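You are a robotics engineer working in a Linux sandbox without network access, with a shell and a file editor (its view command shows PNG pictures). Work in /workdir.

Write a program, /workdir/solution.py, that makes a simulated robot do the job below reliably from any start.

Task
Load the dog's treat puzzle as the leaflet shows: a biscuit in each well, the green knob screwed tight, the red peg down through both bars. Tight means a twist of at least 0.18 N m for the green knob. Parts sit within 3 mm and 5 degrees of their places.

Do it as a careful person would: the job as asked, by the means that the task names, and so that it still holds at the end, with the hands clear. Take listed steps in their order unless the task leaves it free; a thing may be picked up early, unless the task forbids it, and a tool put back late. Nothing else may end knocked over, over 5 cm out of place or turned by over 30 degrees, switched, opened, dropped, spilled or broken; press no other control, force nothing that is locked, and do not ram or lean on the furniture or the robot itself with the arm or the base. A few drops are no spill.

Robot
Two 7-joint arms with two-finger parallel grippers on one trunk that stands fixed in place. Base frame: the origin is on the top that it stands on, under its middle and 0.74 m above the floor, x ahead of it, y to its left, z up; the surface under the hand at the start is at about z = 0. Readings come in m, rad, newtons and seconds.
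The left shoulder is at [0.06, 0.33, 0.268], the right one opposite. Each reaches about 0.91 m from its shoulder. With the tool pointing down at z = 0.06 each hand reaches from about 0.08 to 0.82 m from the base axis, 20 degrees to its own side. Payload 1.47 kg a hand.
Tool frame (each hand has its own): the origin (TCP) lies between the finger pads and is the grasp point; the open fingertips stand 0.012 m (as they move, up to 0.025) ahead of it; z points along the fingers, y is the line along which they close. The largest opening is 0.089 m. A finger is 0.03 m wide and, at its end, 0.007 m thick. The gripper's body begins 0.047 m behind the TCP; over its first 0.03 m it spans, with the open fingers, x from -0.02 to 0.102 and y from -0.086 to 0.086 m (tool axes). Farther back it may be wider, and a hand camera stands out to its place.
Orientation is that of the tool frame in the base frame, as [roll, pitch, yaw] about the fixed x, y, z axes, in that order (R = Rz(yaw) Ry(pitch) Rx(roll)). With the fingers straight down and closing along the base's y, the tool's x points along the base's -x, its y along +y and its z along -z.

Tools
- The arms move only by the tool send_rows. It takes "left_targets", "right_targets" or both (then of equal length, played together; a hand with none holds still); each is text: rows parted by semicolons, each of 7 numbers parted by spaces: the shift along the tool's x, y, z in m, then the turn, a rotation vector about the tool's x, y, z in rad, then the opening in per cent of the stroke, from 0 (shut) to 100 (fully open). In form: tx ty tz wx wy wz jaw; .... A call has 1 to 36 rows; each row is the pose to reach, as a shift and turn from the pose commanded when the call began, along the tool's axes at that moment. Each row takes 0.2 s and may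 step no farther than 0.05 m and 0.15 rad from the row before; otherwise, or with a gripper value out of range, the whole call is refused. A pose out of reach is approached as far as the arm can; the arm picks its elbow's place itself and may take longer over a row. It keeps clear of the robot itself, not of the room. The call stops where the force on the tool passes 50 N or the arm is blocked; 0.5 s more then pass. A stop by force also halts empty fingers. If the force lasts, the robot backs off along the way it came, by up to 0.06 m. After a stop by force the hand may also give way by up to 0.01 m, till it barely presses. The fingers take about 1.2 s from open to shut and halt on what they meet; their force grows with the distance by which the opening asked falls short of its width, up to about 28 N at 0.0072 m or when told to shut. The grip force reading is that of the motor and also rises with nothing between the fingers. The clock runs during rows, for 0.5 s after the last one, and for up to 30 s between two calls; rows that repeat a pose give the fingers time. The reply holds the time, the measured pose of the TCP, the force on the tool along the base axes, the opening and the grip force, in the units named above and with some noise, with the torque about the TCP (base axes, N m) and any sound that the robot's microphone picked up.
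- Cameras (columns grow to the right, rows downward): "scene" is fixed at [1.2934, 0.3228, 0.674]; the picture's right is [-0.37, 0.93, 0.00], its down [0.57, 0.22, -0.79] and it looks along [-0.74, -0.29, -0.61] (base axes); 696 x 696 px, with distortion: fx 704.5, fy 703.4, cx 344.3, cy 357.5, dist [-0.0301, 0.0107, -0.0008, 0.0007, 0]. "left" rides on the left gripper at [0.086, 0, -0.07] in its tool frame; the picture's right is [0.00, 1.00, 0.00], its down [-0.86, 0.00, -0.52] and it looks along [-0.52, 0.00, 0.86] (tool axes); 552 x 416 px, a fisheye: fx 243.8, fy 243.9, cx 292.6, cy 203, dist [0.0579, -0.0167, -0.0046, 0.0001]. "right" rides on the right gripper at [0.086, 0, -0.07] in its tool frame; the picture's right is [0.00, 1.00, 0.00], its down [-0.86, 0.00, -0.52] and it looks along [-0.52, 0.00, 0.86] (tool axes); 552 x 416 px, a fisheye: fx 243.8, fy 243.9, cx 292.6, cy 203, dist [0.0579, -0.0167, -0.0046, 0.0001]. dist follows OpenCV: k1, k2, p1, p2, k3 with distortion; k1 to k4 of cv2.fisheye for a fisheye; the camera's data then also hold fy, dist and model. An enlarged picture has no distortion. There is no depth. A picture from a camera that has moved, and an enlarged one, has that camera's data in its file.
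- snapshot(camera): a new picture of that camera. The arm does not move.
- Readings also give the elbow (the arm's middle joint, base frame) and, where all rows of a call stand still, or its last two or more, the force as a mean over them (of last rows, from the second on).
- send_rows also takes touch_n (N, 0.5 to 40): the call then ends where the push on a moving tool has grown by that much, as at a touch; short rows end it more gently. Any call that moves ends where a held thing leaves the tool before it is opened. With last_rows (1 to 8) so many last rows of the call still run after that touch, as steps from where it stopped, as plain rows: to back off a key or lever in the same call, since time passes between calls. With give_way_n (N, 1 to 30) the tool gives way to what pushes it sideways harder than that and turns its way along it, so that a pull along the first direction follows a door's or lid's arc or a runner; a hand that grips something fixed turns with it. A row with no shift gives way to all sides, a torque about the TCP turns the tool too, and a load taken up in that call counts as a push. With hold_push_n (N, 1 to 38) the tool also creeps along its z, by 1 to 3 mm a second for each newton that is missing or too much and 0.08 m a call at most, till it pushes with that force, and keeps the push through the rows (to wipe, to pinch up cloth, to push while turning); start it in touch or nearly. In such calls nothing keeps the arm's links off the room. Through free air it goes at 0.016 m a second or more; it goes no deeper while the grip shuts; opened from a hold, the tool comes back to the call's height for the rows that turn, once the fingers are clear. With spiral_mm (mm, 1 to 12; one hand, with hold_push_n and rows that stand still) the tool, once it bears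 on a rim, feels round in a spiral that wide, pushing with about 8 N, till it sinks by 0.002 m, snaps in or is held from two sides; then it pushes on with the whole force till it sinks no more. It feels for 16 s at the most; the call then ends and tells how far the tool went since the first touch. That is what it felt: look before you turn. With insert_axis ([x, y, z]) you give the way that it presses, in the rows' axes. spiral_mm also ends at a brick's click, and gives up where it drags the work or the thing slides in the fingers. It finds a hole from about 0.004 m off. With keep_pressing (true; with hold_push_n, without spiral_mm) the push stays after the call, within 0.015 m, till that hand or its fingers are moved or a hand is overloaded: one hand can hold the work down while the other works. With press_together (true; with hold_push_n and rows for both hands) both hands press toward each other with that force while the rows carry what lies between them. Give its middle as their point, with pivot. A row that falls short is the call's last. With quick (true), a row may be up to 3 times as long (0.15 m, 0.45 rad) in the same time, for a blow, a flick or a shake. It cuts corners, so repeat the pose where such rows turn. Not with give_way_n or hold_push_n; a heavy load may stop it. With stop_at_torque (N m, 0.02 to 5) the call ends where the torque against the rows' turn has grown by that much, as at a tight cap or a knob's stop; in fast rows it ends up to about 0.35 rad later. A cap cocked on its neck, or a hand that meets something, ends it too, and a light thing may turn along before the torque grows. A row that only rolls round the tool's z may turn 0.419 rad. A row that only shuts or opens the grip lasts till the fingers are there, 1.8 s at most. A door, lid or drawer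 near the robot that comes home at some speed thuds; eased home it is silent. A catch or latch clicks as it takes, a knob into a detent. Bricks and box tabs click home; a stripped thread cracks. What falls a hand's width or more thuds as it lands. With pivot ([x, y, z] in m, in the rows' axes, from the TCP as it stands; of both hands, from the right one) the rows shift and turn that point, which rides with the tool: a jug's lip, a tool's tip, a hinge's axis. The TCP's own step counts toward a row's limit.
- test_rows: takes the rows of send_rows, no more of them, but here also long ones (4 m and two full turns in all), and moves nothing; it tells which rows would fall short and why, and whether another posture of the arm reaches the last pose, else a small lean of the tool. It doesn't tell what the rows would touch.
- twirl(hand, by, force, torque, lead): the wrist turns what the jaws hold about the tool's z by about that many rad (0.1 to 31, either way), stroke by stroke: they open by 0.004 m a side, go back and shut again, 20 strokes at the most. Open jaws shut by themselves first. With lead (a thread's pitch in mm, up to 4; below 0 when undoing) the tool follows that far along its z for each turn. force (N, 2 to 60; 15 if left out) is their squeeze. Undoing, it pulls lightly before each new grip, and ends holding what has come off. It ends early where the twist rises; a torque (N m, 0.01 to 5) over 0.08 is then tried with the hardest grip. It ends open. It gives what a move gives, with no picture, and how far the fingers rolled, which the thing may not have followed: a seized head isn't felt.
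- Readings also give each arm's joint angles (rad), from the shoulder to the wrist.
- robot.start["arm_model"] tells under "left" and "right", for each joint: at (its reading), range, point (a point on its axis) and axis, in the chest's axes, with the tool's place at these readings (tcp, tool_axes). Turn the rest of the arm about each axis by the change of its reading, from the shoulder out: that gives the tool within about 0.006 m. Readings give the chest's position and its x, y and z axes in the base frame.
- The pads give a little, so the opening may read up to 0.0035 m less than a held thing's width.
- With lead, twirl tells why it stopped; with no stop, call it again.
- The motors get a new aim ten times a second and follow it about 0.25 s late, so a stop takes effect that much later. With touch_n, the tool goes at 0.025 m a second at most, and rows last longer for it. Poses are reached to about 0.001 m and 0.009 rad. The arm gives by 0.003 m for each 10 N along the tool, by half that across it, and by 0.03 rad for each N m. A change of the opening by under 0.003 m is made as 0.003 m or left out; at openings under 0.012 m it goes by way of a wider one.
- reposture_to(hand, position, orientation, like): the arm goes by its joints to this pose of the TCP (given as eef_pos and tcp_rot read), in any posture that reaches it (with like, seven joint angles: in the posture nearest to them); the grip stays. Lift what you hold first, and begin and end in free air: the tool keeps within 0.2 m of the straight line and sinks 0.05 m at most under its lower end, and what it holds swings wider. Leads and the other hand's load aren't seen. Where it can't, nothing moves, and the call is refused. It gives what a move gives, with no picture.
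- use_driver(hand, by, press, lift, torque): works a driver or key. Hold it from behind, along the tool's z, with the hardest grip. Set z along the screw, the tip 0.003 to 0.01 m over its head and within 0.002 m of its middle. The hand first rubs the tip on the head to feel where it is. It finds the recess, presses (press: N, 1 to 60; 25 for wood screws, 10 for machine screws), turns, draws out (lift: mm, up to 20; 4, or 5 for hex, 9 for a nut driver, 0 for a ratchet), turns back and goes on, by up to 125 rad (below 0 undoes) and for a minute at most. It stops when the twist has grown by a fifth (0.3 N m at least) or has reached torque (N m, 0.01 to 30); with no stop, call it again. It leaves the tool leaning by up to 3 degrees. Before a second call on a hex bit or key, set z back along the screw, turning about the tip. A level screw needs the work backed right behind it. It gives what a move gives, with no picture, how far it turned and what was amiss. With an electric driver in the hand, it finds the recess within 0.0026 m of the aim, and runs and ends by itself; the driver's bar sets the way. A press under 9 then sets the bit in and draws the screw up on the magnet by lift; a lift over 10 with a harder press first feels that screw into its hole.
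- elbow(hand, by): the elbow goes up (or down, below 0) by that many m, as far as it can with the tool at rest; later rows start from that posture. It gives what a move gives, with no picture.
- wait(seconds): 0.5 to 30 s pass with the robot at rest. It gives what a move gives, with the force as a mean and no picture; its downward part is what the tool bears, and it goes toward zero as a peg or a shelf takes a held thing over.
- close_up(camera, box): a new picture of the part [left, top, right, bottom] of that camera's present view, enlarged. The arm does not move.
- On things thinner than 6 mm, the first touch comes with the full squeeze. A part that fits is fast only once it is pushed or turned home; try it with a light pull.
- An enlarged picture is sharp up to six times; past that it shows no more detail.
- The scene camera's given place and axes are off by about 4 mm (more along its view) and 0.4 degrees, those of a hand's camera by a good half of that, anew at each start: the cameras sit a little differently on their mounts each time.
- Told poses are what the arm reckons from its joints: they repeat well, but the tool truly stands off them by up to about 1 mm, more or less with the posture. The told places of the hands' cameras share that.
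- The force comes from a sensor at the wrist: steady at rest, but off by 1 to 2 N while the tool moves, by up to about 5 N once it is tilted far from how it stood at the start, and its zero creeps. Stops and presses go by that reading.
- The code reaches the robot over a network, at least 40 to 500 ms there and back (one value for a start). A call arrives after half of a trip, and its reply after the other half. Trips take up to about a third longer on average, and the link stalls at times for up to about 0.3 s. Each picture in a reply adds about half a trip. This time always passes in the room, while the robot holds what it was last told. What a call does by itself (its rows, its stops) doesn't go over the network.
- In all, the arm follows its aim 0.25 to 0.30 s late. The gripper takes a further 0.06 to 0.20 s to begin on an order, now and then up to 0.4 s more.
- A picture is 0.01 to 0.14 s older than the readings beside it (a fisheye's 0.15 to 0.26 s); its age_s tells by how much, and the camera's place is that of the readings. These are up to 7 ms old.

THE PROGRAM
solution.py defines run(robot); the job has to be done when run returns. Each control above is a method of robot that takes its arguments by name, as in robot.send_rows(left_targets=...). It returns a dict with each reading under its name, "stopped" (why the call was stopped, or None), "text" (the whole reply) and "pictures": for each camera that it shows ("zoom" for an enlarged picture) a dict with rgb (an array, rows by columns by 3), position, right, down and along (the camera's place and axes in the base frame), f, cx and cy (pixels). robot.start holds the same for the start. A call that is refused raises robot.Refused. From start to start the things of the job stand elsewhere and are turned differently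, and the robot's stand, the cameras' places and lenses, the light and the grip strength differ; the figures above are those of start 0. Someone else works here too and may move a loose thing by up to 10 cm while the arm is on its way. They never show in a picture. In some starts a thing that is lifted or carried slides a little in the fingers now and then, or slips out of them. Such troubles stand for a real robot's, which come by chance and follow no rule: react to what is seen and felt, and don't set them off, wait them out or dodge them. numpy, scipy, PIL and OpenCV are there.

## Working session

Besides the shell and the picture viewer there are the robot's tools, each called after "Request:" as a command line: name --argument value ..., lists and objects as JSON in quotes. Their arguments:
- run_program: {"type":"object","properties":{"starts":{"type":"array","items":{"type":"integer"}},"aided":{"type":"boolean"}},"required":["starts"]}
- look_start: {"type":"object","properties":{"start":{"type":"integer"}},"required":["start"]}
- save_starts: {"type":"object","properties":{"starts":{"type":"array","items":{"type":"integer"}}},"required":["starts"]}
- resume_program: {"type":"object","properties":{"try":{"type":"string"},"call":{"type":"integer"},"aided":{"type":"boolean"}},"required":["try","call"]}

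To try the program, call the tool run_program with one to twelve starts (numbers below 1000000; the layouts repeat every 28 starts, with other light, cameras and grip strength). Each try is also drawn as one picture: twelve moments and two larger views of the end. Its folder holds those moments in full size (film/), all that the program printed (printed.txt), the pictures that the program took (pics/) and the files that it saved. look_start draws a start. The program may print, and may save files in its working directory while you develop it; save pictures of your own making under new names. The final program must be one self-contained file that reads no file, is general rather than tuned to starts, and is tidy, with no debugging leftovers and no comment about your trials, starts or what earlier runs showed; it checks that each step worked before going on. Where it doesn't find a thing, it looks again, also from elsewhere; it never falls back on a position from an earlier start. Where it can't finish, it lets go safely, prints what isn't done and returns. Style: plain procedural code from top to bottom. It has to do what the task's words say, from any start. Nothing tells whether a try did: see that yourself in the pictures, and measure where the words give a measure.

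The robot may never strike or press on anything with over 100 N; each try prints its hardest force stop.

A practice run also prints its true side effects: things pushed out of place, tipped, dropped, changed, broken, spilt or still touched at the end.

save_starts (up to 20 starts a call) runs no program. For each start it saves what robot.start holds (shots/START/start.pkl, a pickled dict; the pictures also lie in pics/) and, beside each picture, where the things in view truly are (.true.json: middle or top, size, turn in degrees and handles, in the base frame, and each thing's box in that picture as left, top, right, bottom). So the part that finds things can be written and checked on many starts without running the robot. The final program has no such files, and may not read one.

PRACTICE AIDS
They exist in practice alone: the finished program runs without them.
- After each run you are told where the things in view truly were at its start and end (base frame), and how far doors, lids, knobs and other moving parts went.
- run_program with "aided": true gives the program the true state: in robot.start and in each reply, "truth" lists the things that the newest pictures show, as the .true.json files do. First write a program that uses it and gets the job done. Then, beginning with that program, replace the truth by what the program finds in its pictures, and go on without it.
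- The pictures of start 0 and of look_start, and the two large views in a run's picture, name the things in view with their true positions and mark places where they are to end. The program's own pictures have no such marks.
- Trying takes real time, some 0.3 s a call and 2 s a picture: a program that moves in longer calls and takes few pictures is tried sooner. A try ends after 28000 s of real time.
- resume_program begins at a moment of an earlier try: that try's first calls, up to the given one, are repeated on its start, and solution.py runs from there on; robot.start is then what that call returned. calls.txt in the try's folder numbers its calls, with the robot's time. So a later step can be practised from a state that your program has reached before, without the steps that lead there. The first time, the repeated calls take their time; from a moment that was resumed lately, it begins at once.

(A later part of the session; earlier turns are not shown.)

```bash
cd /workdir; cat w/c_motion.py; cat w/d_look.py
```

```text
# ---------------------------------------------------------------- moving

def note(reply):
    state["reading"] = reply
    return reply


def tool_pose(hand="left"):
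    reading = state["reading"]
    return frame(reading[hand + "_eef_pos"], Rotation.from_euler("xyz", reading[hand + "_tcp_rot"]).as_matrix())


def bearing(pose):
    """The direction from the left shoulder; the wrist rolls nearly half a turn to either side of it."""
    return np.arctan2(pose[1, 3] - SHOULDER[1], pose[0, 3] - SHOULDER[0])


def stance(pose, hand="left"):
    """A hand's pose as position, swing away from straight down and a yaw that its wrist can roll to."""
    swing = Rotation.align_vectors([pose[:3, 2]], [[0, 0, -1]])[0].as_rotvec()
    middle = bearing(pose) if hand == "left" else np.pi
    return np.r_[pose[:3, 3], swing, middle + wrap(heading(turn(*-swing) @ pose) - middle)]


def between(start, goal, pace, hand="left"):
    """The poses on the straight way from start to goal, at most pace apart."""
    first, last = stance(start, hand), stance(goal, hand)
    count = int(max(apart(start, goal) / pace, np.linalg.norm((last - first)[3:]) / 0.12)) + 1
    return [nudge(values) @ hand_pose([0, 0, 0], values[6]) for values in np.linspace(first, last, count + 1)[1:]]


def reachable(pose):
    """Whether the arm need neither stretch nor fold fully, the wrist's roll is in range and no such pose was missed before."""
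    x, y, z = apply(inverse(pose @ shift(z=-0.247)), SHOULDER)
    missed = any(apart(pose, other) < 0.02 and np.linalg.norm(turn_between(pose, other)) < 0.1 for other in state["missed"])
    return 0.2 < np.hypot(np.hypot(x, y) - 0.076, z) < 0.638 and abs(stance(pose)[6] - bearing(pose)) < 2.6 and not missed


def obstacles(*ignored):
    blocks = [cylinder(np.eye(4), 0.11, 0, 0.9), cylinder(shift(*SHOULDER[:2]), 0.15, 0, 0.3)]
    for name, pose in seen.items():
        if name not in (*ignored, state["held"]):
            blocks += placed(pose, solids(name))
    return blocks


@lru_cache(None)
def hand_skin(opening):
    return skin(hand_blocks(opening))


def body(opening, loaded=True):
    """Points all over the hand and its load, in the tool's frame."""
    load = [skin(placed(state["grip"], solids(state["held"])))] if loaded and state["held"] else []
    return np.vstack([hand_skin(round(opening, 3)), *load])


def room(pose, opening, *ignored):
    """How near the hand and its load would come to the other things."""
    return distance(apply(pose, body(opening, state["held"] not in ignored)), obstacles(*ignored)).min()


def roomiest(choices, least, *ignored):
    """Of choices that begin (penalty, hand pose, opening), the reachable one with the most room less its penalty."""
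    best, best_score, ample = None, -1.0, 0.006
    for choice in sorted(choices, key=lambda choice: choice[0]):
        penalty, pose, opening = choice[:3]
        if ample - penalty > best_score and reachable(pose) and reachable(shift(z=HOVER) @ pose):
            free = min(room(pose, opening, *ignored), ample)
            if free > least and free - penalty > best_score:
                best, best_score = choice, free - penalty
    return best


def play(robot, start, poses, opening, hand="left", **options):
    """Send the poses as rows, in as many calls as it takes; gives why the arm stopped, if it did."""
    for first in range(0, len(poses), 24):
        part = poses[first:first + 24]
        rows = [[*apply(inverse(start), pose[:3, 3]), *turn_between(start, pose), 100 * opening / STROKE] for pose in part]
        text = ";".join(" ".join(f"{value:.5f}" for value in row) for row in rows)
        stopped = note(robot.send_rows(**{hand + "_targets": text}, **options))["stopped"]
        if stopped:
            return stopped
        start = part[-1]
    return None


def move(robot, *corners, pace=0.04, **options):
    """Move the left hand through the corners; tells whether a touch ended the move.

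    The joints have some slack, so only half of the error that is left is taken as an error of the aim.
    """
    corners = [state["aim"], *corners]
    poses = [pose for start, goal in zip(corners, corners[1:]) for pose in between(start, goal, pace)]
    stopped = play(robot, corners[0], poses, state["opening"], **options)
    state["aim"] = now = tool_pose()
    if stopped and "as was asked" not in stopped:
        raise Trouble("the arm stopped: " + stopped)
    error = np.r_[apply(inverse(now), corners[-1][:3, 3]), turn_between(now, corners[-1])]
    if not stopped and np.abs(error[:3]).max() < 0.002 and np.abs(error[3:]).max() < 0.02:
        state["aim"] = now @ nudge(error / 2)
    return bool(stopped)


def arrived(goal):
    return apart(tool_pose(), goal) < 0.003 and np.linalg.norm(turn_between(tool_pose(), goal)) < 0.03


def cross(robot, goal):
    """Go to the goal, no higher than the things on the way demand. The post is given a wide berth, as the base may be moved."""
    points, blocks = body(state["opening"]), obstacles()
    if "base" in seen:
        blocks.append(cylinder(seen["base"], 0.16, 0, STUD_HEIGHT - 0.008))

    def free(pose):
        return distance(apply(pose, points), blocks).min()

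    poses = [state["aim"], *between(state["aim"], goal, 0.013)]
    lifts, first, last = [], free(poses[0]), free(goal)
    for done, pose in enumerate(poses):
        wanted = min(0.016, first + 0.003 * done, last + 0.003 * (len(poses) - 1 - done)) - 0.001
        lifts.append(next((lift for lift in np.arange(0, 0.3, 0.01) if free(shift(z=lift) @ pose) > wanted), 0.0))
    lifts = maximum_filter(lifts, 9)
    corners = [shift(z=lift) @ pose for lift, pose in zip(lifts, poses)]
    move(robot, *corners[0 if lifts[0] else 3:-1:3], *corners[-1:] * bool(lifts[-1]), goal)


def untwist(robot):
    """In free air, bring the arm into the posture with its elbow up and outward, from which it reaches the whole table."""
    home = hand_pose([0.58, 0.27, 0.33], 0)
    cross(robot, home)
    note(robot.reposture_to(hand="left", position=home[:3, 3].tolist(), orientation=[np.pi, 0, 0],
                            like=[-0.6, 0.55, 0.8, 1.6, -0.45, 1.4, 0.3]))
    state["aim"] = tool_pose()


def travel(robot, goal):
    """Go to the goal; if a joint is near its end there or the empty hand's wrist is bent backward, come again in a better posture."""
    for first in (True, False, False):
        cross(robot, goal)
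        joints = state["reading"]["left_joint angles"]
        twisted = np.abs(joints[0:5:2]).max() > 2.9 or "at its end" in state["reading"]["text"]
        if first and (twisted or (joints[5] < 0 and tilt(goal) < 0.2 and not state["held"])):
            untwist(robot)
        elif arrived(goal):
            return
    state["missed"].append(goal)
    raise Trouble("the arm does not reach its goal")


def settle(robot, goal):
    """Bring the hand's load as near to its place at the goal as the joints allow."""
    for _ in range(4):
        move(robot, goal, goal, goal)
        if np.linalg.norm((tool_pose() @ state["grip"] - goal @ state["grip"])[:2, 3]) < 0.0004:
            return


def lower(robot, goal, pace=0.004, force=4):
    """Go down to the goal, or until something is touched; gives how far above the goal the hand has ended."""
    move(robot, goal, pace=pace, touch_n=force)
    return tool_pose()[2, 3] - goal[2, 3]


def rise(robot, height=HOVER):
    move(robot, shift(z=height) @ state["aim"], pace=0.015)


def set_jaws(robot, opening):
    state["opening"] = opening
    move(robot, state["aim"])
    return state["reading"]["left_finger_gap"]


def park_right_arm(robot):
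    start = tool_pose("right")
    corners = [start, shift(z=0.4 - start[2, 3]) @ start, hand_pose([0.2, -0.4, 0.42], np.pi), hand_pose([0.12, -0.58, 0.42], np.pi - 0.8)]
    poses = [pose for first, last in zip(corners, corners[1:]) for pose in between(first, last, 0.045, "right")]
    play(robot, start, poses, STROKE, "right")
    if apart(tool_pose("right"), corners[-1]) > 0.08:
        raise Trouble("the right arm does not get out of the way")


# ---------------------------------------------------------------- looking

def prepared(picture, name):
    """The picture with its camera's true pose, with all that may hide the named thing in it, and with the tall ones of these."""
    hand = placed(tool_pose(), hand_blocks(state["reading"]["left_finger_gap"]))
    if state["held"] not in (None, name):
        hand += placed(tool_pose() @ state["grip"], solids(state["held"]))
    return {**picture, "frame": told_frame(picture) @ state["correction"], "grain": grain(picture["rgb"]),
            "cover": hand + obstacles(name), "screens": hand + obstacles(name, *(seen.keys() - {"leaflet"}))}


def look(robot, name, places):
    """An enlarged picture of the places from the hand camera; for a measurement the arm first comes to rest."""
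    if name != "table":
        note(robot.wait(seconds=0.8))
    lens = {**state["lens"], "frame": tool_pose() @ state["mount"] @ state["correction"]}
    pixels, size = project(lens, places), np.array(lens["rgb"].shape[1::-1])
    low = np.clip(pixels.min(0), 0, size - 40).astype(int)
    high = np.clip(pixels.max(0), low + 40, size).astype(int)
    picture = prepared(robot.close_up(camera="left", box=[*low.tolist(), *high.tolist()])["pictures"]["zoom"], name)
    dbg("look", name, "f", picture["f"]); PICS.append((len(DEV), name, picture))
    return picture


def surroundings(name, pose, margin):
    """Points round a thing that take in the margin."""
    corners = np.vstack(outlines(kind_of(name))[0])
    return apply(pose, box_corners(np.ptp(corners, axis=0) + [2 * margin, 2 * margin, 0], (corners.min(0) + corners.max(0)) / 2))


def viewpoints(name, target, span, yaw=0.0, sides=(0.0,)):
    """Hand poses, side by side and near that yaw, from which the camera sees the target at that distance."""
    gaze = np.array([-0.28, 0, 0.96])
    choices = [(lean, more) for lean in (0, 0.3, -0.25, 0.55, -0.5, 0.8) for more in (0, 0.6, -0.6, 1.2, -1.2, 1.8, -1.8, 2.5, -2.5)]
    for lean, more in sorted(choices, key=lambda choice: abs(choice[0] - 0.1) + abs(choice[1])):
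        middle = hand_pose(target, yaw + more, lean) @ frame(-state["mount"][:3, 3] - span * gaze)
        poses = [middle @ shift(y=side) for side in sides]
        rays = [np.linspace(target, (pose @ state["mount"])[:3, 3], 20)[5:] for pose in poses]
        if all(reachable(pose) and room(pose, state["opening"]) > 0.02 for pose in poses) and distance(np.array(rays), obstacles(name)).min() > 0:
            return sorted(poses, key=lambda pose: apart(pose, state["aim"]))
    return []


def find_leaflet(robot):
    """Find the leaflet, which stands beside the work, from above its top edge."""
    for x in (0.55, 0.42, 0.62):
        travel(robot, hand_pose([x, 0.12, 0.33], -np.pi / 2, 0.45))
        picture = prepared(robot.snapshot(camera="left")["pictures"]["left"], "leaflet")
        guesses = [pose @ shift(x=along) for _, pose in match(picture, "leaflet", shift(0.6, -0.1, 0.005), 0.22)[:3] for along in (-0.03, 0, 0.03)]
        if guesses:
            pose, share = best_fit([picture], "leaflet", guesses, [0.03, 0.01, 0.002, 0.005, 0, 0.05], 0.02)
            dbg("leaflet", pose @ shift(y=-0.0965), share); PICS.append((len(DEV), "leaflet", picture))
            if share > 0.5:
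                seen["leaflet"] = pose
                return


def usual_height(kind):
    return {"base": BASE_SIZE[2], "board": RIM_TOP, "biscuit": 0.016, "knob": 0.025, "peg": 0.025}.get(kind, 0.028)


def raised(picture, pose, height):
    """Where the puzzle is in the line of sight to a place, what is seen there lies on top of the puzzle."""
    ray = np.linspace(picture["frame"][:3, 3], pose[:3, 3], 200)
    blocks = [piece for name in ("base", *state["mounted"]) if name in seen for piece in placed(seen[name], solids(name))]
    hits = ray[distance(ray, blocks) < 0]
    return frame(ray[np.abs(ray[:, 2] - hits[0, 2] - height).argmin()], pose[:3, :3]) if len(hits) else pose


def scan(robot, spot, thorough):
    """Note the things round a spot of the table that are not yet known; if thorough, also biscuits that do not show their dots."""
    picture = look(robot, "table", ring(0.17, 0.02, *spot))
    for name in ("base", "board", *BARS, "knob", "peg"):
        if name in seen or name == state["held"]:
            continue
        for score, pose in match(picture, name, shift(*spot, usual_height(name)), 0.2)[:2]:
            dbg("scan", name, score, pose)
            if name == "board" and any(other > score - 0.05 for other, _ in match(picture, "tray", pose, 0.05)):
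                continue
            if name in ("base", "board"):
                turns = [pose @ turn(z=quarter * np.pi / 2) for quarter in range(4 if name == "board" else 1)]
                pose, _ = best_fit([picture], name, turns, [0.01, 0.01, 0, 0, 0, 0.05], 0.006)
                score = min(score, agreement([picture], name, pose, 0.001))
                dbg("scan fit", name, score, pose)
            if score > (0.4 if name in BARS else 0.55):
                remember(name, pose if name in ("base", "board") else raised(picture, pose, HEIGHT[name]))
                break
    wells = [seen["base"] @ well(owner, side) for owner, side in state["filled"] if "base" in seen]
    for score, pose in match(picture, "plain biscuit", shift(*spot, usual_height("biscuit")), 0.2):
        pose = raised(picture, pose, HEIGHT["biscuit"])
        taken = wells + [seen[name] for name in BISCUITS if name in seen]
        free = [name for name in BISCUITS[len(state["filled"]):] if name not in seen and name != state["held"]]
        if (thorough or score > 0.45) and score < 1.7 and free and all(np.linalg.norm((pose - other)[:2, 3]) > 0.018 for other in taken):
            detail = look(robot, "table", apply(pose, ring(0.035)))
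            dots = match(detail, "biscuit", pose, 0.01)
            dbg("scan", free[0], score, pose, [d[0] for d in dots])
            if dots and dots[0][0] > 0.4:
                seen[free[0]] = dots[0][1]
            elif thorough:
                pose, share = tumbled_fit([detail], "plain biscuit", pose[:3, 3], HEIGHT["biscuit"])
                dbg("plain", pose, share); FITS.append((len(DEV), "table", pose))
                if share > 0.65:
                    seen[free[0]] = pose


def search(robot, *names):
    """Look over the table until the named things are found; if need be, twice more from other sides."""
    for yaw, offset in ((0.0, 0.0), (-1.0, 0.05), (1.0, -0.05)):
        spots = [np.array(spot) + offset for spot in
                 ((0.25, 0.15), (0.27, 0.0), (0.25, -0.15), (0.56, -0.01), (0.56, 0.2), (0.84, 0.0), (0.8, 0.2))]
        while spots and not all(name in seen for name in names):
            spots.sort(key=lambda spot: np.linalg.norm(spot - state["aim"][:2, 3]))
            spot = spots.pop(0)
            for pose in viewpoints("table", [*spot, 0.02], 0.34, yaw):
                travel(robot, pose)
                scan(robot, spot, thorough=yaw != 0)
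    return all(name in seen for name in names)


def seat(name):
    """Where a part belongs, in the frame of the puzzle's base."""
    stack = HEIGHT["blue bar"] + HEIGHT["yellow bar"]
    return {"blue bar": shift(z=HEIGHT["blue bar"]), "yellow bar": shift(z=stack), "knob": shift(z=stack + HEIGHT["knob"]),
            "peg": shift(HOLE_X, 0, stack + HEIGHT["peg"] / 2)}[name]


def remember(name, pose):
    """Note a thing's pose; what is mounted on the base goes with it."""
    seen[name] = pose
    if name == "base":
        seen.update({part: pose @ seat(part) for part in state["mounted"]})


def sighting(pictures, kind, last):
    """Roughly where a thing is, from where the lines of sight to its pattern in the pictures cross; None if one lacks it."""
    found = [match(picture, kind, frame(last[:3, 3]), 0.035 if "biscuit" in kind else 0.06) for picture in pictures]
    dbg("measure", kind, [["%.2f" % f[0] for f in places[:3]] for places in found])
    if not all(found):
        return None
    places = [min((pose for score, pose in each if score > 0.7 * each[0][0]), key=lambda pose: apart(pose, last)) for each in found]
    rays = [place[:3, 3] - picture["frame"][:3, 3] for picture, place in zip(pictures, places)]
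    across = [np.eye(3) - np.outer(ray, ray) / (ray @ ray) for ray in rays]
    return frame(np.linalg.solve(sum(across), sum(plane @ place[:3, 3] for plane, place in zip(across, places))), places[0][:3, :3])


def measure_biscuit(pictures, last):
    """A biscuit's pose and fit: by its dots if it lies flat on its back, else by its outline."""
    height, doubt = HEIGHT["biscuit"], [0.002, 0.002, 0.002, 0.02, 0.02, 0.1]
    guess = sighting(pictures, "biscuit", last)
    pose, share = (last, 0.0) if guess is None else best_fit(pictures, "biscuit", [guess], doubt, 0.001)
    guess = sighting(pictures, "plain biscuit", last) if share < 0.6 else None
    if guess is None:
        return pose, share
    pose, share = tumbled_fit(pictures, "plain biscuit", guess[:3, 3] - [0, 0, height / 2], height)
    down, up = sorted((pose, pose @ shift(z=-height) @ turn(x=np.pi)), key=lambda way: way[2, 2] + 0.2 * way[:3, 2] @ last[:3, 2])
    dotted = best_fit(pictures, "biscuit", [up @ turn(z=yaw) for yaw in np.arange(0, np.pi / 3, 0.13)], doubt, 0.001)
    return dotted if dotted[1] > 0.8 * share else (down, share)


def measure(pictures, name):
    """A thing's pose from two pictures of it, and how well it fits them."""
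    last = seen[name]
    if name in BISCUITS:
        return measure_biscuit(pictures, last)
    guess = sighting(pictures, name, last)
    if guess is None:
        return last, 0.0
    if name == "base":
        guess[2, 3] = BASE_SIZE[2]
        return best_fit(pictures, name, [guess], [0.005, 0.005, 0, 0, 0, 0.05], 0.004)
    if name in BARS:
        pose = fit(pictures, name, guess @ shift(z=HEIGHT[name] / 3), [0.01, 0.01, 0.01, 0, 0.1, 0.1], 0.008)
        pose, _ = best_fit(pictures, name, [pose @ turn(x=roll) for roll in (0, -0.2, 0.2)], [0.003, 0.003, 0.003, 0.02, 0.02, 0.02])
        return best_fit(pictures, name, [pose, pose @ turn(z=np.pi)], [0.001, 0.001, 0.001, 0.02, 0.01, 0.01], 0.001)
    if name == "knob":
        pose, share = best_fit(pictures, name, [guess @ shift(z=0.01)], [0.003, 0.003, 0.005, 0.01, 0.01, 0], 0.004)
        dbg("knob", pose, share, [[s for s, _ in match(picture, "thread hole", pose, 0.01)] for picture in pictures])
        if all(match(picture, "thread hole", pose, 0.008) for picture in pictures):
            return best_fit(pictures, name, [guess @ shift(z=-0.016) @ turn(x=np.pi)], [0.003, 0.003, 0.005, 0.03, 0.03, 0], 0.004)
        return (pose, share) if share > 0.7 else max((pose, share), tumbled_fit(pictures, name, guess[:3, 3], HEIGHT[name]), key=lambda found: found[1])
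    guesses = [guess @ turn(z=yaw) @ turn(y=1.45) for yaw in np.arange(0, 2 * np.pi, 0.1)]
    fits = [best_fit(pictures, name, guesses, [0.003, 0.003, 0.003, 0.1, 0.1, 0], 0.004)]
    if guess[2, 3] > 0.035:
        fits.append(best_fit(pictures, name, [guess], [0.003, 0.003, 0.003, 0.005, 0.005, 0]))
    return max(fits, key=lambda found: found[1])


def locate(robot, name):
    """Find a thing's pose from close by, searching the table for it if it is not where it was."""
    span, margin = (0.28, 0.03) if name in ("base", *BARS) else (0.18, 0.05 if name == "peg" else 0.03)
    for yaw in (0.0, 0.8, -0.8, 0.0):
        if not search(robot, name):
            break
        pictures = []
        for pose in viewpoints(name, seen[name][:3, 3], span, yaw, (-0.2 * span, 0.2 * span)):
            travel(robot, pose)
            pictures.append(look(robot, name, surroundings(name, seen[name], margin)))
        pose, share = measure(pictures, name) if pictures else (None, 0)
        dbg("locate", name, pose, share); FITS.append((len(DEV), name, pose))
        if share > 0.45:
            remember(name, pose)
            return
        del seen[name]
    raise Trouble(f"cannot find the {kind_of(name)}")


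def still_there(robot, name, places):
    """Check, from where the hand is, that a thing lies as it was last seen, and refine its pose."""
    kind, last = kind_of(name), seen[name]
    picture = look(robot, name, places)
    doubt = [0.002, 0.002, 0.001 if name in ("base", *BARS) else 0.0001, 0, 0, 0.02]
    pose, share = best_fit([picture], kind, [last], doubt, 0.001 if kind == "biscuit" else 0.003, np.eye(4))
    dbg("still", name, pose, share, "moved", apart(pose, last)); FITS.append((len(DEV), name, pose))
    if share > 0.45 and apart(pose, last) < 0.004:
        remember(name, pose)
        return True
    return False


def calibrate(robot):
    """Find how the camera truly sits on the hand, from three views of the base."""
    marks = np.vstack(outlines("base")[1])[::6]
    doubt = np.array([0.003, 0.003, 0.004, 0.006, 0.006, 0.006, 0.05, 0.05, 0.0002, 0.001, 0.001, 0.2])
    for _ in range(3):
        if not search(robot, "base"):
            break
        views = []
        for hand in [hand for yaw in (-1.0, 1.2, 0.1) for hand in viewpoints("base", seen["base"][:3, 3], 0.25, yaw)]:
            travel(robot, hand)
            picture = look(robot, "base", surroundings("base", seen["base"], 0.01))
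            guesses = [pose for _, pose in match(picture, "base", seen["base"], 0.04)[:1]]
            pose, share = best_fit([picture], "base", guesses or [seen["base"]], [0.01, 0.01, 0.01, 0.02, 0.02, 0.05], 0.005)
            dbg("calib view", pose, share); FITS.append((len(DEV), "base", pose))
            if share > 0.45:
                views.append((picture, project(picture, apply(pose, marks))))
        last = seen.pop("base")
        level = shift(*last[:2, 3], BASE_SIZE[2]) @ turn(z=heading(last))

        def errors(values):
            correction, base = nudge(values[:6] * doubt[:6]), level @ nudge(values[6:] * doubt[6:])
            off = [project({**picture, "frame": picture["frame"] @ correction}, apply(base, marks)) - pixels for picture, pixels in views]
            return np.r_[np.ravel(off), values]

        result = least_squares(errors, np.zeros(12))
        dbg("calib", np.round(result.x * doubt, 4), "rms", np.sqrt(np.mean(result.fun ** 2)), len(views))
        if len(views) == 3 and np.sqrt(np.mean(result.fun ** 2)) < 1.5:
            values = result.x * doubt
            state["correction"] = state["correction"] @ nudge(values)
            remember("base", level @ shift(*values[6:8]) @ turn(z=values[11]))
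            return
    raise Trouble("cannot find the base of the puzzle")
```

```bash
cd /workdir; cat w/e_hand.py
```

```text
# ---------------------------------------------------------------- handling

def pinch(point, yaw, lean, width, edge=0.016):
    """The hand's pose in which the fingertips, closed to that width, reach down to the point, with their low corner that far from it."""
    hand = hand_pose(np.add(point, [0, 0, edge * abs(np.sin(lean))]), yaw, lean)
    return hand @ shift(np.sign(lean) * (0.016 - edge), 0, -fingertip(width))


def grasps(name, pose, for_good):
    """Ways to take a part, as (penalty, hand pose, opening, width held).

    Those for good let it be put in its place; the others only let it be laid down somewhere better.
    """
    kind, point = kind_of(name), pose[:3, 3]
    width, ways = WIDTH[kind], []
    topward, floor = np.arctan2(pose[1, 2], pose[0, 2]), apply(pose, np.vstack(outlines(kind)[0]))[:, 2].min()
    if kind in BARS and for_good:
        outward = 0.0 if np.cos(heading(seen["base"]) - bearing(seen["base"])) > 0 else np.pi
        ways = [(0.0, pose @ pinch([0, 0, 0.002 - HEIGHT[kind]], outward, 0, width), width)]
    elif kind in BARS:
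        outward = pose if np.cos(heading(pose) - bearing(pose)) > 0 else pose @ turn(z=np.pi)
        for level in (0, 0.5, 1) if abs(outward[2, 1]) > 0.08 else (0,):
            axes = outward @ turn(x=-level * np.arcsin(outward[2, 1]))
            ways += [(0.003 * lean + 0.03 * abs(back) + 0.2 * short + 0.002 * level, axes @ pinch([-back, 0, short - HEIGHT[kind]], 0, lean, width), width)
                     for back in np.arange(-0.03, 0.086, 0.01) for lean in np.arange(0, 0.96, 0.08) for short in (0.002, HEIGHT[kind] - 0.009)]
    elif for_good and pose[2, 2] > np.cos(0.7 if kind == "peg" else 0.15):
        low = point - [0, 0, {"biscuit": 0.008, "knob": 0.016, "peg": 0.016 - HEIGHT["peg"] / 2}[kind]]
        ways = [(0.0002 * abs(yaw) + 0.015 * abs(lean), pinch(low, yaw, lean, width), width)
                for yaw in np.arange(-np.pi, np.pi, np.pi / 18) for lean in (0, 0.2, -0.2)]
    elif not for_good and (kind != "peg" or tilt(pose) < 0.7):
        x, y, z = point if kind == "peg" else apply(pose, [0, 0, -HEIGHT[kind] / 2])
        for yaw in np.arange(-np.pi, np.pi, np.pi / 18) if tilt(pose) < 0.15 else (topward, topward + np.pi):
            for lean in np.arange(LEAST_LEAN, MOST_LEAN + 0.01, 0.2):
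                toward = np.arctan2(pose[:2, 2] @ [np.cos(yaw), np.sin(yaw)], pose[2, 2])
                left = min(max(LEAST_LEAN - upright, upright - MOST_LEAN, 0) for upright in lean + toward + 2 * np.pi * np.arange(-1, 2))
                edge = np.clip((z - floor - 0.005) / (abs(np.sin(lean)) + 1e-6), 0.007, 0.016)
                low = max(z - 0.003 - edge * abs(np.sin(lean)), floor + 0.002)
                ways += [(0.0002 * abs(wrap(yaw)) + 0.002 * (abs(lean) + abs(lean + toward) * (left == 0)) + 0.01 * left + short,
                          pinch([x, y, low + short], yaw, lean, width, edge), width) for short in (0, 0.003, 0.006)]
    elif kind == "peg":
        options = [(along, 0, lean) for along in (0, -0.003, 0.003) for lean in (-0.3, -0.2, -0.4)] if for_good else \
                  [(along, side, 0) for along in (0, -0.008, 0.008, -0.03, -0.037, -0.044) for side in (0, np.pi)]
        for order, (along, side, lean) in enumerate(options):
            x, y, z = apply(pose, [0, 0, along])
            width = WIDTH["peg"] if along > -0.02 else SHAFT_WIDTH
            ways.append((0.0002 * order, pinch([x, y, max(z - 0.0085, floor + 0.0015)], topward + side, lean, width), width))
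    return [(penalty + extra, hand, width + 2 * play, width) for penalty, hand, width in ways for play, extra in ((0.007, 0), (0.0035, 0.0015))]


def gripping():
    """Whether the fingers press on something between them."""
    return state["reading"]["left_gripper_force"] > 1 and state["reading"]["left_finger_gap"] > 0.003


def check_hold():
    if not gripping() or abs(state["reading"]["left_finger_gap"] - state["width"]) > 0.0045:
        raise Trouble(f"the fingers do not hold the {kind_of(state['held'])} as they should")


def reach_round(robot, name, hand, opening):
    """Bring the open fingers round a part, unless a last look shows that it has been moved."""
    planned = seen[name]
    state["opening"] = opening
    travel(robot, shift(z=HOVER) @ hand)
    if not still_there(robot, name, surroundings(name, planned, 0.012)):
        return False
    hand = seen[name] @ inverse(planned) @ hand
    move(robot, shift(z=HOVER - 0.01) @ hand)
    if lower(robot, hand) > 0.003:
        raise Trouble(f"the fingers meet something on the way to the {kind_of(name)}")
    return True


def pick_up(robot, name, width):
    """Close the fingers on a part and lift it; a biscuit would break in the full squeeze."""
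    opening = state["opening"]
    gap = set_jaws(robot, width - 0.004 if name in BISCUITS else max(width - 0.012, 0))
    if not gripping() or abs(gap - width) > 0.0045:
        set_jaws(robot, opening)
        raise Trouble(f"the fingers miss the {kind_of(name)}")
    grip = inverse(tool_pose()) @ seen.pop(name)
    if name in BARS:
        grip = turn(z=-np.arcsin(grip[1, 0] * np.sign(grip[0, 0]))) @ grip
    state.update(held=name, width=width, grip=shift(y=-grip[1, 3]) @ grip)
    if name in state["mounted"]:
        state["mounted"].remove(name)
    rise(robot, 0.06)
    check_hold()


def release(robot, play=0.004):
    """Open the fingers a little and lift them clear."""
    set_jaws(robot, state["reading"]["left_finger_gap"] + 2 * play)
    if state["held"]:
        seen[state["held"]] = tool_pose() @ state["grip"]
    state["held"] = None
    rise(robot)


def resting_places(name):
    """Poses in which the held part can lie: a bar on the free side of the table, a small one on its board, turned upright if it can be."""
    kind = kind_of(name)
    if kind in BARS:
        return [shift(x, y, HEIGHT[kind]) @ turn(z=yaw + end) for x, y in ((0.55, 0.22), (0.63, 0.22), (0.47, 0.24), (0.38, 0.24), (0.7, 0.24))
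                for yaw in (-0.3, 0.0, -0.8, 0.5, -1.0, 0.7) for end in (0, np.pi)]
    middles = [apply(seen["board"], [x, y, BOARD_TOP - RIM_TOP]) for x, y in ((-0.02, -0.03), (-0.04, 0.03), (0.03, -0.04))] \
        if "board" in seen else [(0.45, 0.22, 0), (0.55, 0.22, 0)]
    x, _, z = state["grip"][:3, 2]
    lean = np.clip(np.arctan2(x, -z), LEAST_LEAN, MOST_LEAN)
    if kind == "peg" and tilt(tool_pose() @ state["grip"]) > 0.7:
        lean = np.arctan2(x, -z) - np.sign(x) * 1.45
    pose = hand_pose([0, 0, 0], 0, lean) @ state["grip"]
    points = apply(pose, np.vstack(outlines(kind)[0]))
    pose = shift(*-points.mean(0)[:2], -points[:, 2].min()) @ pose
    return [frame(middle) @ turn(z=yaw) @ pose for middle in middles for yaw in (0, -np.pi / 2, np.pi / 2, np.pi)]


def lay_down(robot):
    """Lay the held part where it can be taken again for good, or else anywhere that is free."""
    name, choices = state["held"], []
    margin = 0.006 if measure_held(robot) else HOVER
    for order, pose in enumerate(resting_places(name)):
        again = name not in BARS or reachable(shift(z=HOVER) @ grasps(name, pose, True)[0][1])
        if again and distance(apply(pose, skin(solids(name))), obstacles("board")).min() > 0.03:
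            choices.append((0.00002 * order, pose @ inverse(state["grip"]), state["width"] + 0.014))
    best = roomiest(choices, 0.002, name)
    if best is None:
        best, margin = (0, hand_pose([0.55, 0.24, 0], 0)), 0.12
    travel(robot, shift(z=HOVER + margin) @ best[1])
    if lower(robot, shift(z=margin) @ best[1], 0.005) < 0.003:
        lower(robot, shift(z=-0.003) @ best[1], 0.001, 2.5)
    release(robot, 0.006)


def take(robot, name):
    """Get a part into the hand in a grip that it can be put in its place with."""
    for _ in range(6):
        locate(robot, name)
        good = roomiest(grasps(name, seen[name], True), 0.001, name)
        way = good or roomiest(grasps(name, seen[name], False), 0.0003, name)
        dbg("take" if good else "fetch", name, way and (way[0], fmt(way[1]), way[2], room(way[1], way[2], name)))
        if way is None:
            break
        _, hand, opening, width = way
        if reach_round(robot, name, hand, opening):
            pick_up(robot, name, width)
            if good:
                return
            lay_down(robot)
    raise Trouble(f"the fingers cannot get at the {kind_of(name)}")


def measure_held(robot):
    """See how the part sits in the fingers, if that can be made out; it can only have slid or swung between the pads."""
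    name = state["held"]
    kind = kind_of(name)
    guess = tool_pose() @ state["grip"]
    places = apply(guess, ring(0.055) * [1.6, 0.8, 0]) if kind in BARS else surroundings(name, guess, 0.008)
    picture = look(robot, name, places)
    hand = tool_pose()
    guesses = [hand @ state["grip"]]
    for wider in (False, True):
        if wider:
            steps = np.arange(-3, 4) * (0.0012 if kind == "biscuit" else 0.003)
            guesses = [hand @ shift(x, 0, z) @ turn(y=swing) @ state["grip"] for x in steps for z in steps[2:] for swing in (0, -0.15, 0.15)]
        pose, share = best_fit([picture], kind, guesses, [0.003, 0.0005, 0.002, 0.01, 0.05, 0.01], 0.001 if kind == "biscuit" else 0.003, hand)
        dbg("held", name, share, "slid", np.round((inverse(hand) @ pose - state["grip"])[:3, 3] * 1000, 2), "swung", np.round(turn_between(np.eye(4), inverse(hand) @ pose @ inverse(state["grip"])), 3)); FITS.append((len(DEV), name, pose))
        if share > (0.45 if wider else 0.65):
            state["grip"] = inverse(hand) @ pose
            return True
    return False


def find_puzzle(robot, middle):
    """Make sure of the base's pose from where the hand is, or else find it anew."""
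    if "base" not in seen or not still_there(robot, "base", apply(seen["base"], ring(0.095, x=middle))):
        locate(robot, "base")


def line_up(robot, place, lift):
    """Bring the held part over a place, given in the base's frame; gives the hand's pose that puts it there."""
    name = state["held"]
    yaws = [0.0] if name in BARS else np.arange(0, 2 * np.pi, np.pi / 18)
    leans = (0, 0.12, 0.24) if name in BISCUITS else (0,)
    choices = []
    for yaw in yaws:
        for lean in leans:
            azimuth = bearing(seen["base"]) - heading(seen["base"])
            turned = place @ turn(lean * np.sin(azimuth), -lean * np.cos(azimuth)) @ turn(z=yaw)
            hand = seen["base"] @ turned @ inverse(state["grip"])
            liked = -1.1 if tilt(hand) > 0.7 else 0.0
            choices.append((0.001 * abs(stance(hand)[6] - liked) + 0.02 * lean, shift(z=0.012) @ hand, state["width"] + 0.008, turned))
    best = roomiest(choices, 0.001, name)
    if best is None:
        raise Trouble(f"the hand cannot bring the {kind_of(name)} to its place")
    for _ in range(4):
        goal = seen["base"] @ best[3] @ inverse(state["grip"])
        travel(robot, shift(z=lift) @ goal)
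        check_hold()
        if not measure_held(robot):
            raise Trouble(f"cannot see how the {kind_of(name)} sits in the fingers")
        find_puzzle(robot, 0.0 if name in BARS else 0.4 * place[0, 3])
        goal = seen["base"] @ best[3] @ inverse(state["grip"])
        dbg("line up", name, goal, "off", apart(shift(z=lift) @ goal, tool_pose()))
        if apart(shift(z=lift) @ goal, tool_pose()) < 0.005:
            return goal
    raise Trouble(f"the {kind_of(name)} does not line up with its place")


def feel_in(robot, goal, lift, entry, force):
    """Lower the held part from lift to entry above the goal; where it is stopped, try again a little to each side."""
    for x, y, _ in [(0, 0, 0), *ring(0.0012, count=4), *ring(0.0024, count=6)]:
        trial = shift(x, y) @ goal
        settle(robot, shift(z=lift + 0.003) @ trial)
        left = lower(robot, shift(z=entry) @ trial, 0.002, force)
        dbg("feel", x, y, left)
        if left < 0.0015:
            return trial
        if not measure_held(robot):
            break
    raise Trouble(f"the {state['held']} does not go into its place")
```

```bash
cd /workdir; cat w/f_steps.py; cat w/dev.py; cat w/x7.py
```

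```text
# ---------------------------------------------------------------- the steps

def well(owner, side):
    """The mouth of a well, in the base's frame."""
    return (np.eye(4) if owner == "base" else seat(owner)) @ shift(x=side * WELL_X)


def empty_wells(owner):
    return [side for side in (-1, 1) if (owner, side) not in state["filled"]]


def put_biscuit(robot, owner):
    """Put a loose biscuit into an empty well: one that lies on the puzzle, or else the nearest."""
    loose = BISCUITS[len(state["filled"]):]
    search(robot, *loose)
    known = sorted((seen.pop(name) for name in loose if name in seen), key=lambda pose: (pose[2, 3] < 0.03, apart(pose, state["aim"])))
    seen.update(zip(loose, known))
    take(robot, loose[0])
    goal = line_up(robot, well(owner, empty_wells(owner)[0]) @ shift(z=0.0095), 0.058 if owner == "base" else 0.038)
    move(robot, shift(z=0.012) @ goal, pace=0.012)
    if lower(robot, goal, 0.002) > 0.003:
        raise Trouble("the biscuit does not go into the well")
    release(robot)


def wells_are_filled(robot, owner):
    """Look into the wells that were empty, and note those in which a biscuit lies flat."""
    for side in empty_wells(owner):
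        name = BISCUITS[len(state["filled"])]
        for hand in viewpoints(owner, (seen["base"] @ well(owner, side))[:3, 3], 0.18):
            travel(robot, hand)
        find_puzzle(robot, 0.4 * side * WELL_X)
        top = seen["base"] @ well(owner, side) @ shift(z=HEIGHT["biscuit"] - WELL_DEPTH)
        picture = look(robot, owner, apply(top, ring(0.03)))
        for score, pose in match(picture, "plain biscuit", top, 0.008)[:1]:
            guesses = [pose @ frame(offset) for offset in ring(0.001, count=6)]
            seen[name], share = best_fit([picture], "sunk biscuit", guesses, [0.002, 0.002, 0, 0, 0, 0], 0.001)
            dots = [score for score, _ in match(picture, "biscuit", seen[name], 0.003)]
            dbg("well", score, share, dots, apart(seen[name], top))
            if max([share, *dots]) > 0.6 and apart(seen[name], top) < 0.0045:
                del seen[name]
                state["filled"].append((owner, side))
    return not empty_wells(owner)


def is_over_seat(name, height):
    """Whether a part was last seen upright at its seat, or up to that much above it."""
    if name not in seen or "base" not in seen:
        return False
    off = inverse(seen["base"] @ seat(name)) @ seen[name]
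    return np.hypot(*off[:2, 3]) < 0.0025 and -0.005 < off[2, 3] < height and tilt(off) < (0.3 if name == "peg" else 0.07)


def skew(name):
    """How far a bar is turned against the base."""
    return abs(wrap(heading(seen[name]) - heading(seen["base"])))


def is_seated(robot, name):
    """Whether a look from close by shows the part on its seat."""
    if name in state["mounted"]:
        state["mounted"].remove(name)
    locate(robot, name)
    find_puzzle(robot, 0.0)
    dbg("seated", name, inverse(seen["base"] @ seat(name)) @ seen[name])
    if is_over_seat(name, 0.002) and (name not in BARS or skew(name) < 0.02):
        state["mounted"].append(name)
    return name in state["mounted"]


def square_bars(robot):
    """Pinch the ends of the mounted bars, which turns them in line with the base."""
    locate(robot, "base")
    far = np.sign(np.cos(heading(seen["base"]) - bearing(seen["base"])))
    hand = seen["base"] @ pinch([far * WELL_X, 0, 0.008], 0.0 if far > 0 else np.pi, 0, WIDTH["blue bar"])
    state["opening"] = STROKE
    travel(robot, shift(z=HOVER) @ hand)
    if lower(robot, hand) < 0.003:
        set_jaws(robot, WIDTH["blue bar"] - 0.004)
    release(robot)


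def put_bar(robot, name):
    if is_over_seat(name, 0.002) and skew(name) < 0.2:
        square_bars(robot)
        return
    take(robot, name)
    lift = STUD_HEIGHT - seat(name)[2, 3] + HEIGHT[name]
    goal = feel_in(robot, line_up(robot, seat(name), lift + 0.014), lift, 0.004, 8)
    settle(robot, shift(z=0.003) @ goal)
    lower(robot, shift(z=-0.002) @ goal, 0.001)
    release(robot)


def put_knob(robot):
    """Set the knob on the stud, unless it is on it already, and screw it tight."""
    state["tight"] = False
    if is_over_seat("knob", 0.01):
        way = roomiest(grasps("knob", seen["knob"], True)[:72], 0.001, "knob")
        if way is None or not reach_round(robot, "knob", *way[1:3]):
            raise Trouble("the fingers cannot get at the knob")
    else:
        take(robot, "knob")
        lift = STUD_HEIGHT + HEIGHT["knob"] - seat("knob")[2, 3]
        goal = feel_in(robot, line_up(robot, seat("knob"), lift + 0.015), lift, 0.0105, 3)
        lower(robot, goal, 0.001, 3)
        seen["knob"], state["held"] = tool_pose() @ state["grip"], None
    for _ in range(5):
        reply = note(robot.twirl(hand="left", by=31, force=20, torque=KNOB_TORQUE, lead=THREAD_PITCH))
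        dbg("twirl", reply["fingers rolled"], reply["strokes"], reply["stopped"], reply.get("heard"))
        if reply["stopped"]:
            state["tight"] = "rose to the torque" in reply["stopped"]
            break
    state["aim"] = tool_pose()
    release(robot, 0.001)


def knob_is_tight(robot):
    return is_seated(robot, "knob") and state["tight"]


def put_peg(robot):
    if state["peg_tried"] or not is_seated(robot, "yellow bar"):
        square_bars(robot)
        if not is_seated(robot, "yellow bar"):
            raise Trouble("the bars are not in line with the base")
    take(robot, "peg")
    goal = line_up(robot, seat("peg"), SHAFT_LENGTH + 0.015)
    state["peg_tried"] = True
    feel_in(robot, goal, SHAFT_LENGTH, 0.002 + 0.008 * np.sin(tilt(goal)), 6)
    release(robot, 0.003)


def peg_is_down(robot):
    """If the peg stands in its hole, press it home with the shut fingers and feel how high its head is."""
    locate(robot, "peg")
    find_puzzle(robot, 0.0)
    dbg("seated peg", inverse(seen["base"] @ seat("peg")) @ seen["peg"])
    if not is_over_seat("peg", 0.02):
        return False
    hand = pinch(apply(seen["base"] @ seat("peg"), [0, 0, HEIGHT["peg"] / 2]), heading(seen["base"]) + np.pi, 0, 0)
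    set_jaws(robot, 0.0)
    travel(robot, shift(z=0.03) @ hand)
    lower(robot, shift(z=-0.003) @ hand, 0.002, 10)
    height = tool_pose()[2, 3] - hand[2, 3]
    dbg("peg height", height)
    rise(robot)
    return abs(height) < 0.002


def recover(robot):
    """After trouble, back off and free the hand."""
    for _ in range(3):
        state["aim"] = tool_pose()
        if state["held"] and not gripping():
            state["held"] = None
        try:
            rise(robot, np.clip(0.11 - state["aim"][2, 3], 0.005, 0.06) if state["held"] in BISCUITS else 0.06)
            if state["held"]:
                lay_down(robot)
            return
        except (Trouble, robot.Refused) as trouble:
            print(f"While backing off: {trouble}")
            dbg("TROUBLE in recover", trouble)


def attempt(robot, step, *details):
    """Gives what the step gives, or False if it runs into trouble."""
    try:
        return step(robot, *details)
    except (Trouble, robot.Refused) as trouble:
        print(f"Trouble: {trouble}")
        dbg("TROUBLE", trouble)
        recover(robot)
        return False


def carry_out(robot, action, check, *details):
    """Try a step once and, whatever came of it, look whether it is done."""
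    for step in (action, check):
        if "base" not in seen:
            locate(robot, "base")
        done = attempt(robot, step, *details)
    return done


def survey(robot):
    """Make room, calibrate the camera and find the things."""
    park_right_arm(robot)
    rise(robot, 0.34 - state["aim"][2, 3])
    untwist(robot)
    find_leaflet(robot)
    calibrate(robot)
    search(robot, "board", "knob", "peg", *BARS, *BISCUITS)
    return True


STEPS = [
    ("a biscuit in each well of the base", put_biscuit, wells_are_filled, "base"),
    ("the blue bar on the post", put_bar, is_seated, "blue bar"),
    ("a biscuit in each well of the blue bar", put_biscuit, wells_are_filled, "blue bar"),
    ("the yellow bar on the post", put_bar, is_seated, "yellow bar"),
    ("the knob screwed tight", put_knob, knob_is_tight),
    ("the peg through both bars", put_peg, peg_is_down),
]


def run(robot):
    note(robot.start)
    lens = robot.start["pictures"]["left"]
    seen.clear()
    state.update(aim=tool_pose(), opening=STROKE, held=None, grip=np.eye(4), filled=[], mounted=[], missed=[], tight=False,
                 peg_tried=False, lens=lens, mount=inverse(tool_pose()) @ told_frame(lens), correction=np.eye(4))
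    work(robot, STEPS)


def work(robot, steps):
    ready = "base" in seen or attempt(robot, survey) or attempt(robot, survey)
    while ready and steps:
        _, action, check, *details = steps[0]
        if not any(attempt(robot, carry_out, action, check, *details) for _ in range(8)):
            break
        dbg("DONE", steps[0][0])
        steps = steps[1:]
    recover(robot)
    print("Not done: " + "; ".join(step[0] for step in steps) if steps else "The puzzle is loaded.")


# ---- dev harness
import pickle, time, traceback
SNAP = {}; DEV = []; PICS = []; FITS = []
TXT = open("log.txt", "w")
def fmt(P): return "None" if P is None else '%.4f,%.4f,%.4f y%.1f t%.1f' % (*P[:3, 3], np.degrees(heading(P)), np.degrees(tilt(P)))
def dbg(*a):
    TXT.write("[%d] " % len(DEV) + " ".join(fmt(x) if getattr(x, "shape", 0) == (4, 4) else ("%.4f" % x if isinstance(x, float) else str(x)) for x in a) + "\n"); TXT.flush()
class Logged:
    def __init__(self, robot):
        self.robot, self.start, self.Refused = robot, robot.start, robot.Refused
    def __getattr__(self, name):
        def call(**kw):
            t = time.time(); SNAP[len(DEV)] = pickle.dumps(({k: (v if k != "lens" else {**v, "rgb": None}) for k, v in state.items() if k != "reading"}, seen, {k: v for k, v in state.get("reading", {}).items() if k not in ("pictures", "truth", "arm_model")}))
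            r = getattr(self.robot, name)(**kw)
            DEV.append((name, {k: v for k, v in kw.items() if not k.endswith("targets")}, {k: v for k, v in r.items() if k != "pictures"}))
            if "left_eef_pos" in r:
                dbg("  ", name, DEV[-1][1], "n%d" % (kw.get("left_targets", "").count(";") + 1), r["clock"], r["left_eef_pos"], r["left_tcp_rot"], "F", r["left_contact_force"], "gap", r["left_finger_gap"], r["left_gripper_force"], "J7", r["left_joint angles"][6], r["stopped"] or "", "%.1fs" % (time.time() - t))
            return r
        return call
_run = run
def run(robot):
    try:
        _run(Logged(robot))
    except Exception:
        print(traceback.format_exc()[-900:]); dbg(traceback.format_exc())
    finally:
        pickle.dump(dict(calls=DEV, pics=[(n, name, {**p, "rgb": cv2.imencode(".png", p["rgb"])[1]}) for n, name, p in PICS], fits=FITS, snap=SNAP, truth=robot.start.get("truth")), open("dev.pkl", "wb"))
def run(robot):
    note(robot.start)
    lens = robot.start["pictures"]["left"]
    seen.clear()
    state.update(aim=tool_pose(), opening=STROKE, held=None, grip=np.eye(4), filled=[], mounted=[], missed=[], tight=False,
                 peg_tried=False, lens=lens, mount=inverse(tool_pose()) @ told_frame(lens), correction=np.eye(4))
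    attempt(robot, survey)
    import random
    rnd = random.Random(int(seen["base"][0, 3] * 1e7))
    def truth(name):
        r = robot.snapshot(camera="left")
        dbg("TRUTH", name, [(t["centre"], t.get("tilt")) for t in r["truth"] if kind_of(name) in t["name"] and "board" not in t["name"]])
    def tip(robot, name, x, y, lean, z):
        locate(robot, name)
        way = roomiest([w for w in grasps(name, seen[name], False) if w[1][2, 0] < -0.5], 0.0003, name)
        reach_round(robot, name, *way[1:3]); pick_up(robot, name, way[3])
        hand = hand_pose([x, y, z], rnd.uniform(-0.3, 0.3), lean)
        travel(robot, shift(z=0.04) @ hand)
        lower(robot, hand, 0.003, 2.5)
        release(robot, 0.008)
        seen.pop(name)
        travel(robot, hand_pose([x, y, 0.2], 0))
        truth(name)
    def again(robot, name):
        take(robot, name); dbg("GOT", name); lay_down(robot); truth(name)
    for name, x, y in (("knob", 0.68, 0.22), ("biscuit 1", 0.68, 0.24)):
        high = rnd.random() < 0.5
        attempt(robot, tip, name, x, y, *((1.65, 0.075) if high else (1.0, 0.02)))
        attempt(robot, again, name) or state.get("x")
```

```bash
cd /workdir; cat w/ov.py; cat w/t9.py | head -40; cat w/sub.py; ls runs | tail -30; nproc
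```

```text
"""overlay: python3 w/ov.py rundir [name-filter] [first call] [last call] [scale]"""
import sys,pickle
exec(open('/workdir/w/a_head.py').read()+open('/workdir/w/b_vision.py').read()+open('/workdir/w/c_motion.py').read()+open('/workdir/w/d_look.py').read())
import time
def fmt(P): return '%.4f,%.4f,%.4f y%.1f t%.1f'%(*P[:3,3],np.degrees(heading(P)),np.degrees(tilt(P)))
def dbg(*a): pass
def load(run):
    D=pickle.load(open(f'/workdir/runs/{run}/dev.pkl','rb'))
    D['pics']=[(n,name,{**p,'rgb':cv2.imdecode(p['rgb'],1)}) for n,name,p in D['pics']]
    for _,_,p in D['pics']: p['grain']=grain(p['rgb'])
    return D
def draw(p,name,pose):
    im=np.ascontiguousarray(p['rgb'].copy())
    if pose is not None:
        pts,nrm,pix,st=find_edges(p,kind_of(name),pose,0.001)
        for u in project(p,apply(pose,pts)): cv2.circle(im,(int(u[0]*16),int(u[1]*16)),12,(255,0,255),-1,cv2.LINE_AA,4)
    return im
if __name__=='__main__':
    D=load(sys.argv[1]); flt=sys.argv[2].split(',') if len(sys.argv)>2 else ['']; lo=int(sys.argv[3]) if len(sys.argv)>3 else 0; hi=int(sys.argv[4]) if len(sys.argv)>4 else 1e9; sc=float(sys.argv[5]) if len(sys.argv)>5 else 0.7
    out=[]
    for n,name,p in D['pics']:
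        if any(f in name for f in flt) and lo<=n<=hi:
            F=[f for f in D['fits'] if f[1]==name and n<=f[0]<=n+2]
            im=draw(p,name,F[0][2] if F else None); im=cv2.copyMakeBorder(im,0,552-im.shape[0],0,0,0)
            cv2.putText(im,f'{n} {name}',(5,22),0,0.8,(255,255,255),2); out.append(cv2.resize(im,None,fx=sc,fy=sc,interpolation=cv2.INTER_AREA))
    cols=min(len(out),int(1660/(552*sc)))
    while len(out)%cols: out.append(out[0]*0)
    cv2.imwrite('/workdir/w/m.png',np.vstack([np.hstack(out[i:i+cols]) for i in range(0,len(out),cols)])[...,::-1])
exec(open('/workdir/w/t8.py').read().split("if __name__")[0])
def restore(run,n):
    D=pickle.load(open(f'/workdir/runs/{run}/dev.pkl','rb')); a,b,c=pickle.loads(D['snap'][n]); state.update(a); seen.clear(); seen.update(b); state['reading']=c; return D
restore('018_start14',235)
n='yellow bar'; P=seen[n]; print(P.round(3)); print(seen['leaflet'].round(3))
def who(hand,op):
    pts=apply(hand,hand_skin(op)); return min((distance(pts,placed(seen[k],solids(k))).min().round(4),k) for k in seen if k!=n)
level=frame(P[:3,3])@turn(z=heading(P))
for roll,dy in ((None,0),(0,0),(0,-0.15),(-0.1,0),(-0.1,-0.15),(-0.2,0)):
    best=[]
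    for back in np.arange(-0.03,0.086,0.01):
        for lean in np.arange(0,0.96,0.08):
            for short in (0.002,0.003):
                O=P if roll is None else level@turn(z=dy)@turn(x=roll)
                h=O@pinch([-back,0,short-0.012],0,lean,0.046)
                if reachable(h) and reachable(shift(z=HOVER)@h): best.append((*who(h,0.06),round(back,2),round(lean,2)))
    print(roll,dy,sorted(best)[::-1][:3])
A,B,C,Dl,H,S=['/workdir/w/'+n for n in('a_head.py','b_vision.py','c_motion.py','d_look.py','e_hand.py','f_steps.py')]
def sub(f,a,b):
    s=open(f).read(); assert s.count(a)==1,(f,s.count(a),a); open(f,'w').write(s.replace(a,b))
def cut(f,a,b,new):
    s=open(f).read(); i=s.index(a); j=s.index(b,i) if b else len(s); open(f,'w').write(s[:i]+new+s[j:])
016_start1
017_start1
018_start14
018_start21
018_start26
018_start3
019_start0
019_start17
019_start25
019_start31
019_start42
019_start49
019_start5
019_start8
020_start10
020_start25
020_start4
020_start6
020_start7
020_start9
021_start11
021_start16
021_start18
021_start19
022_start13
022_start20
022_start22
022_start23
022_start24
022_start27
2
```

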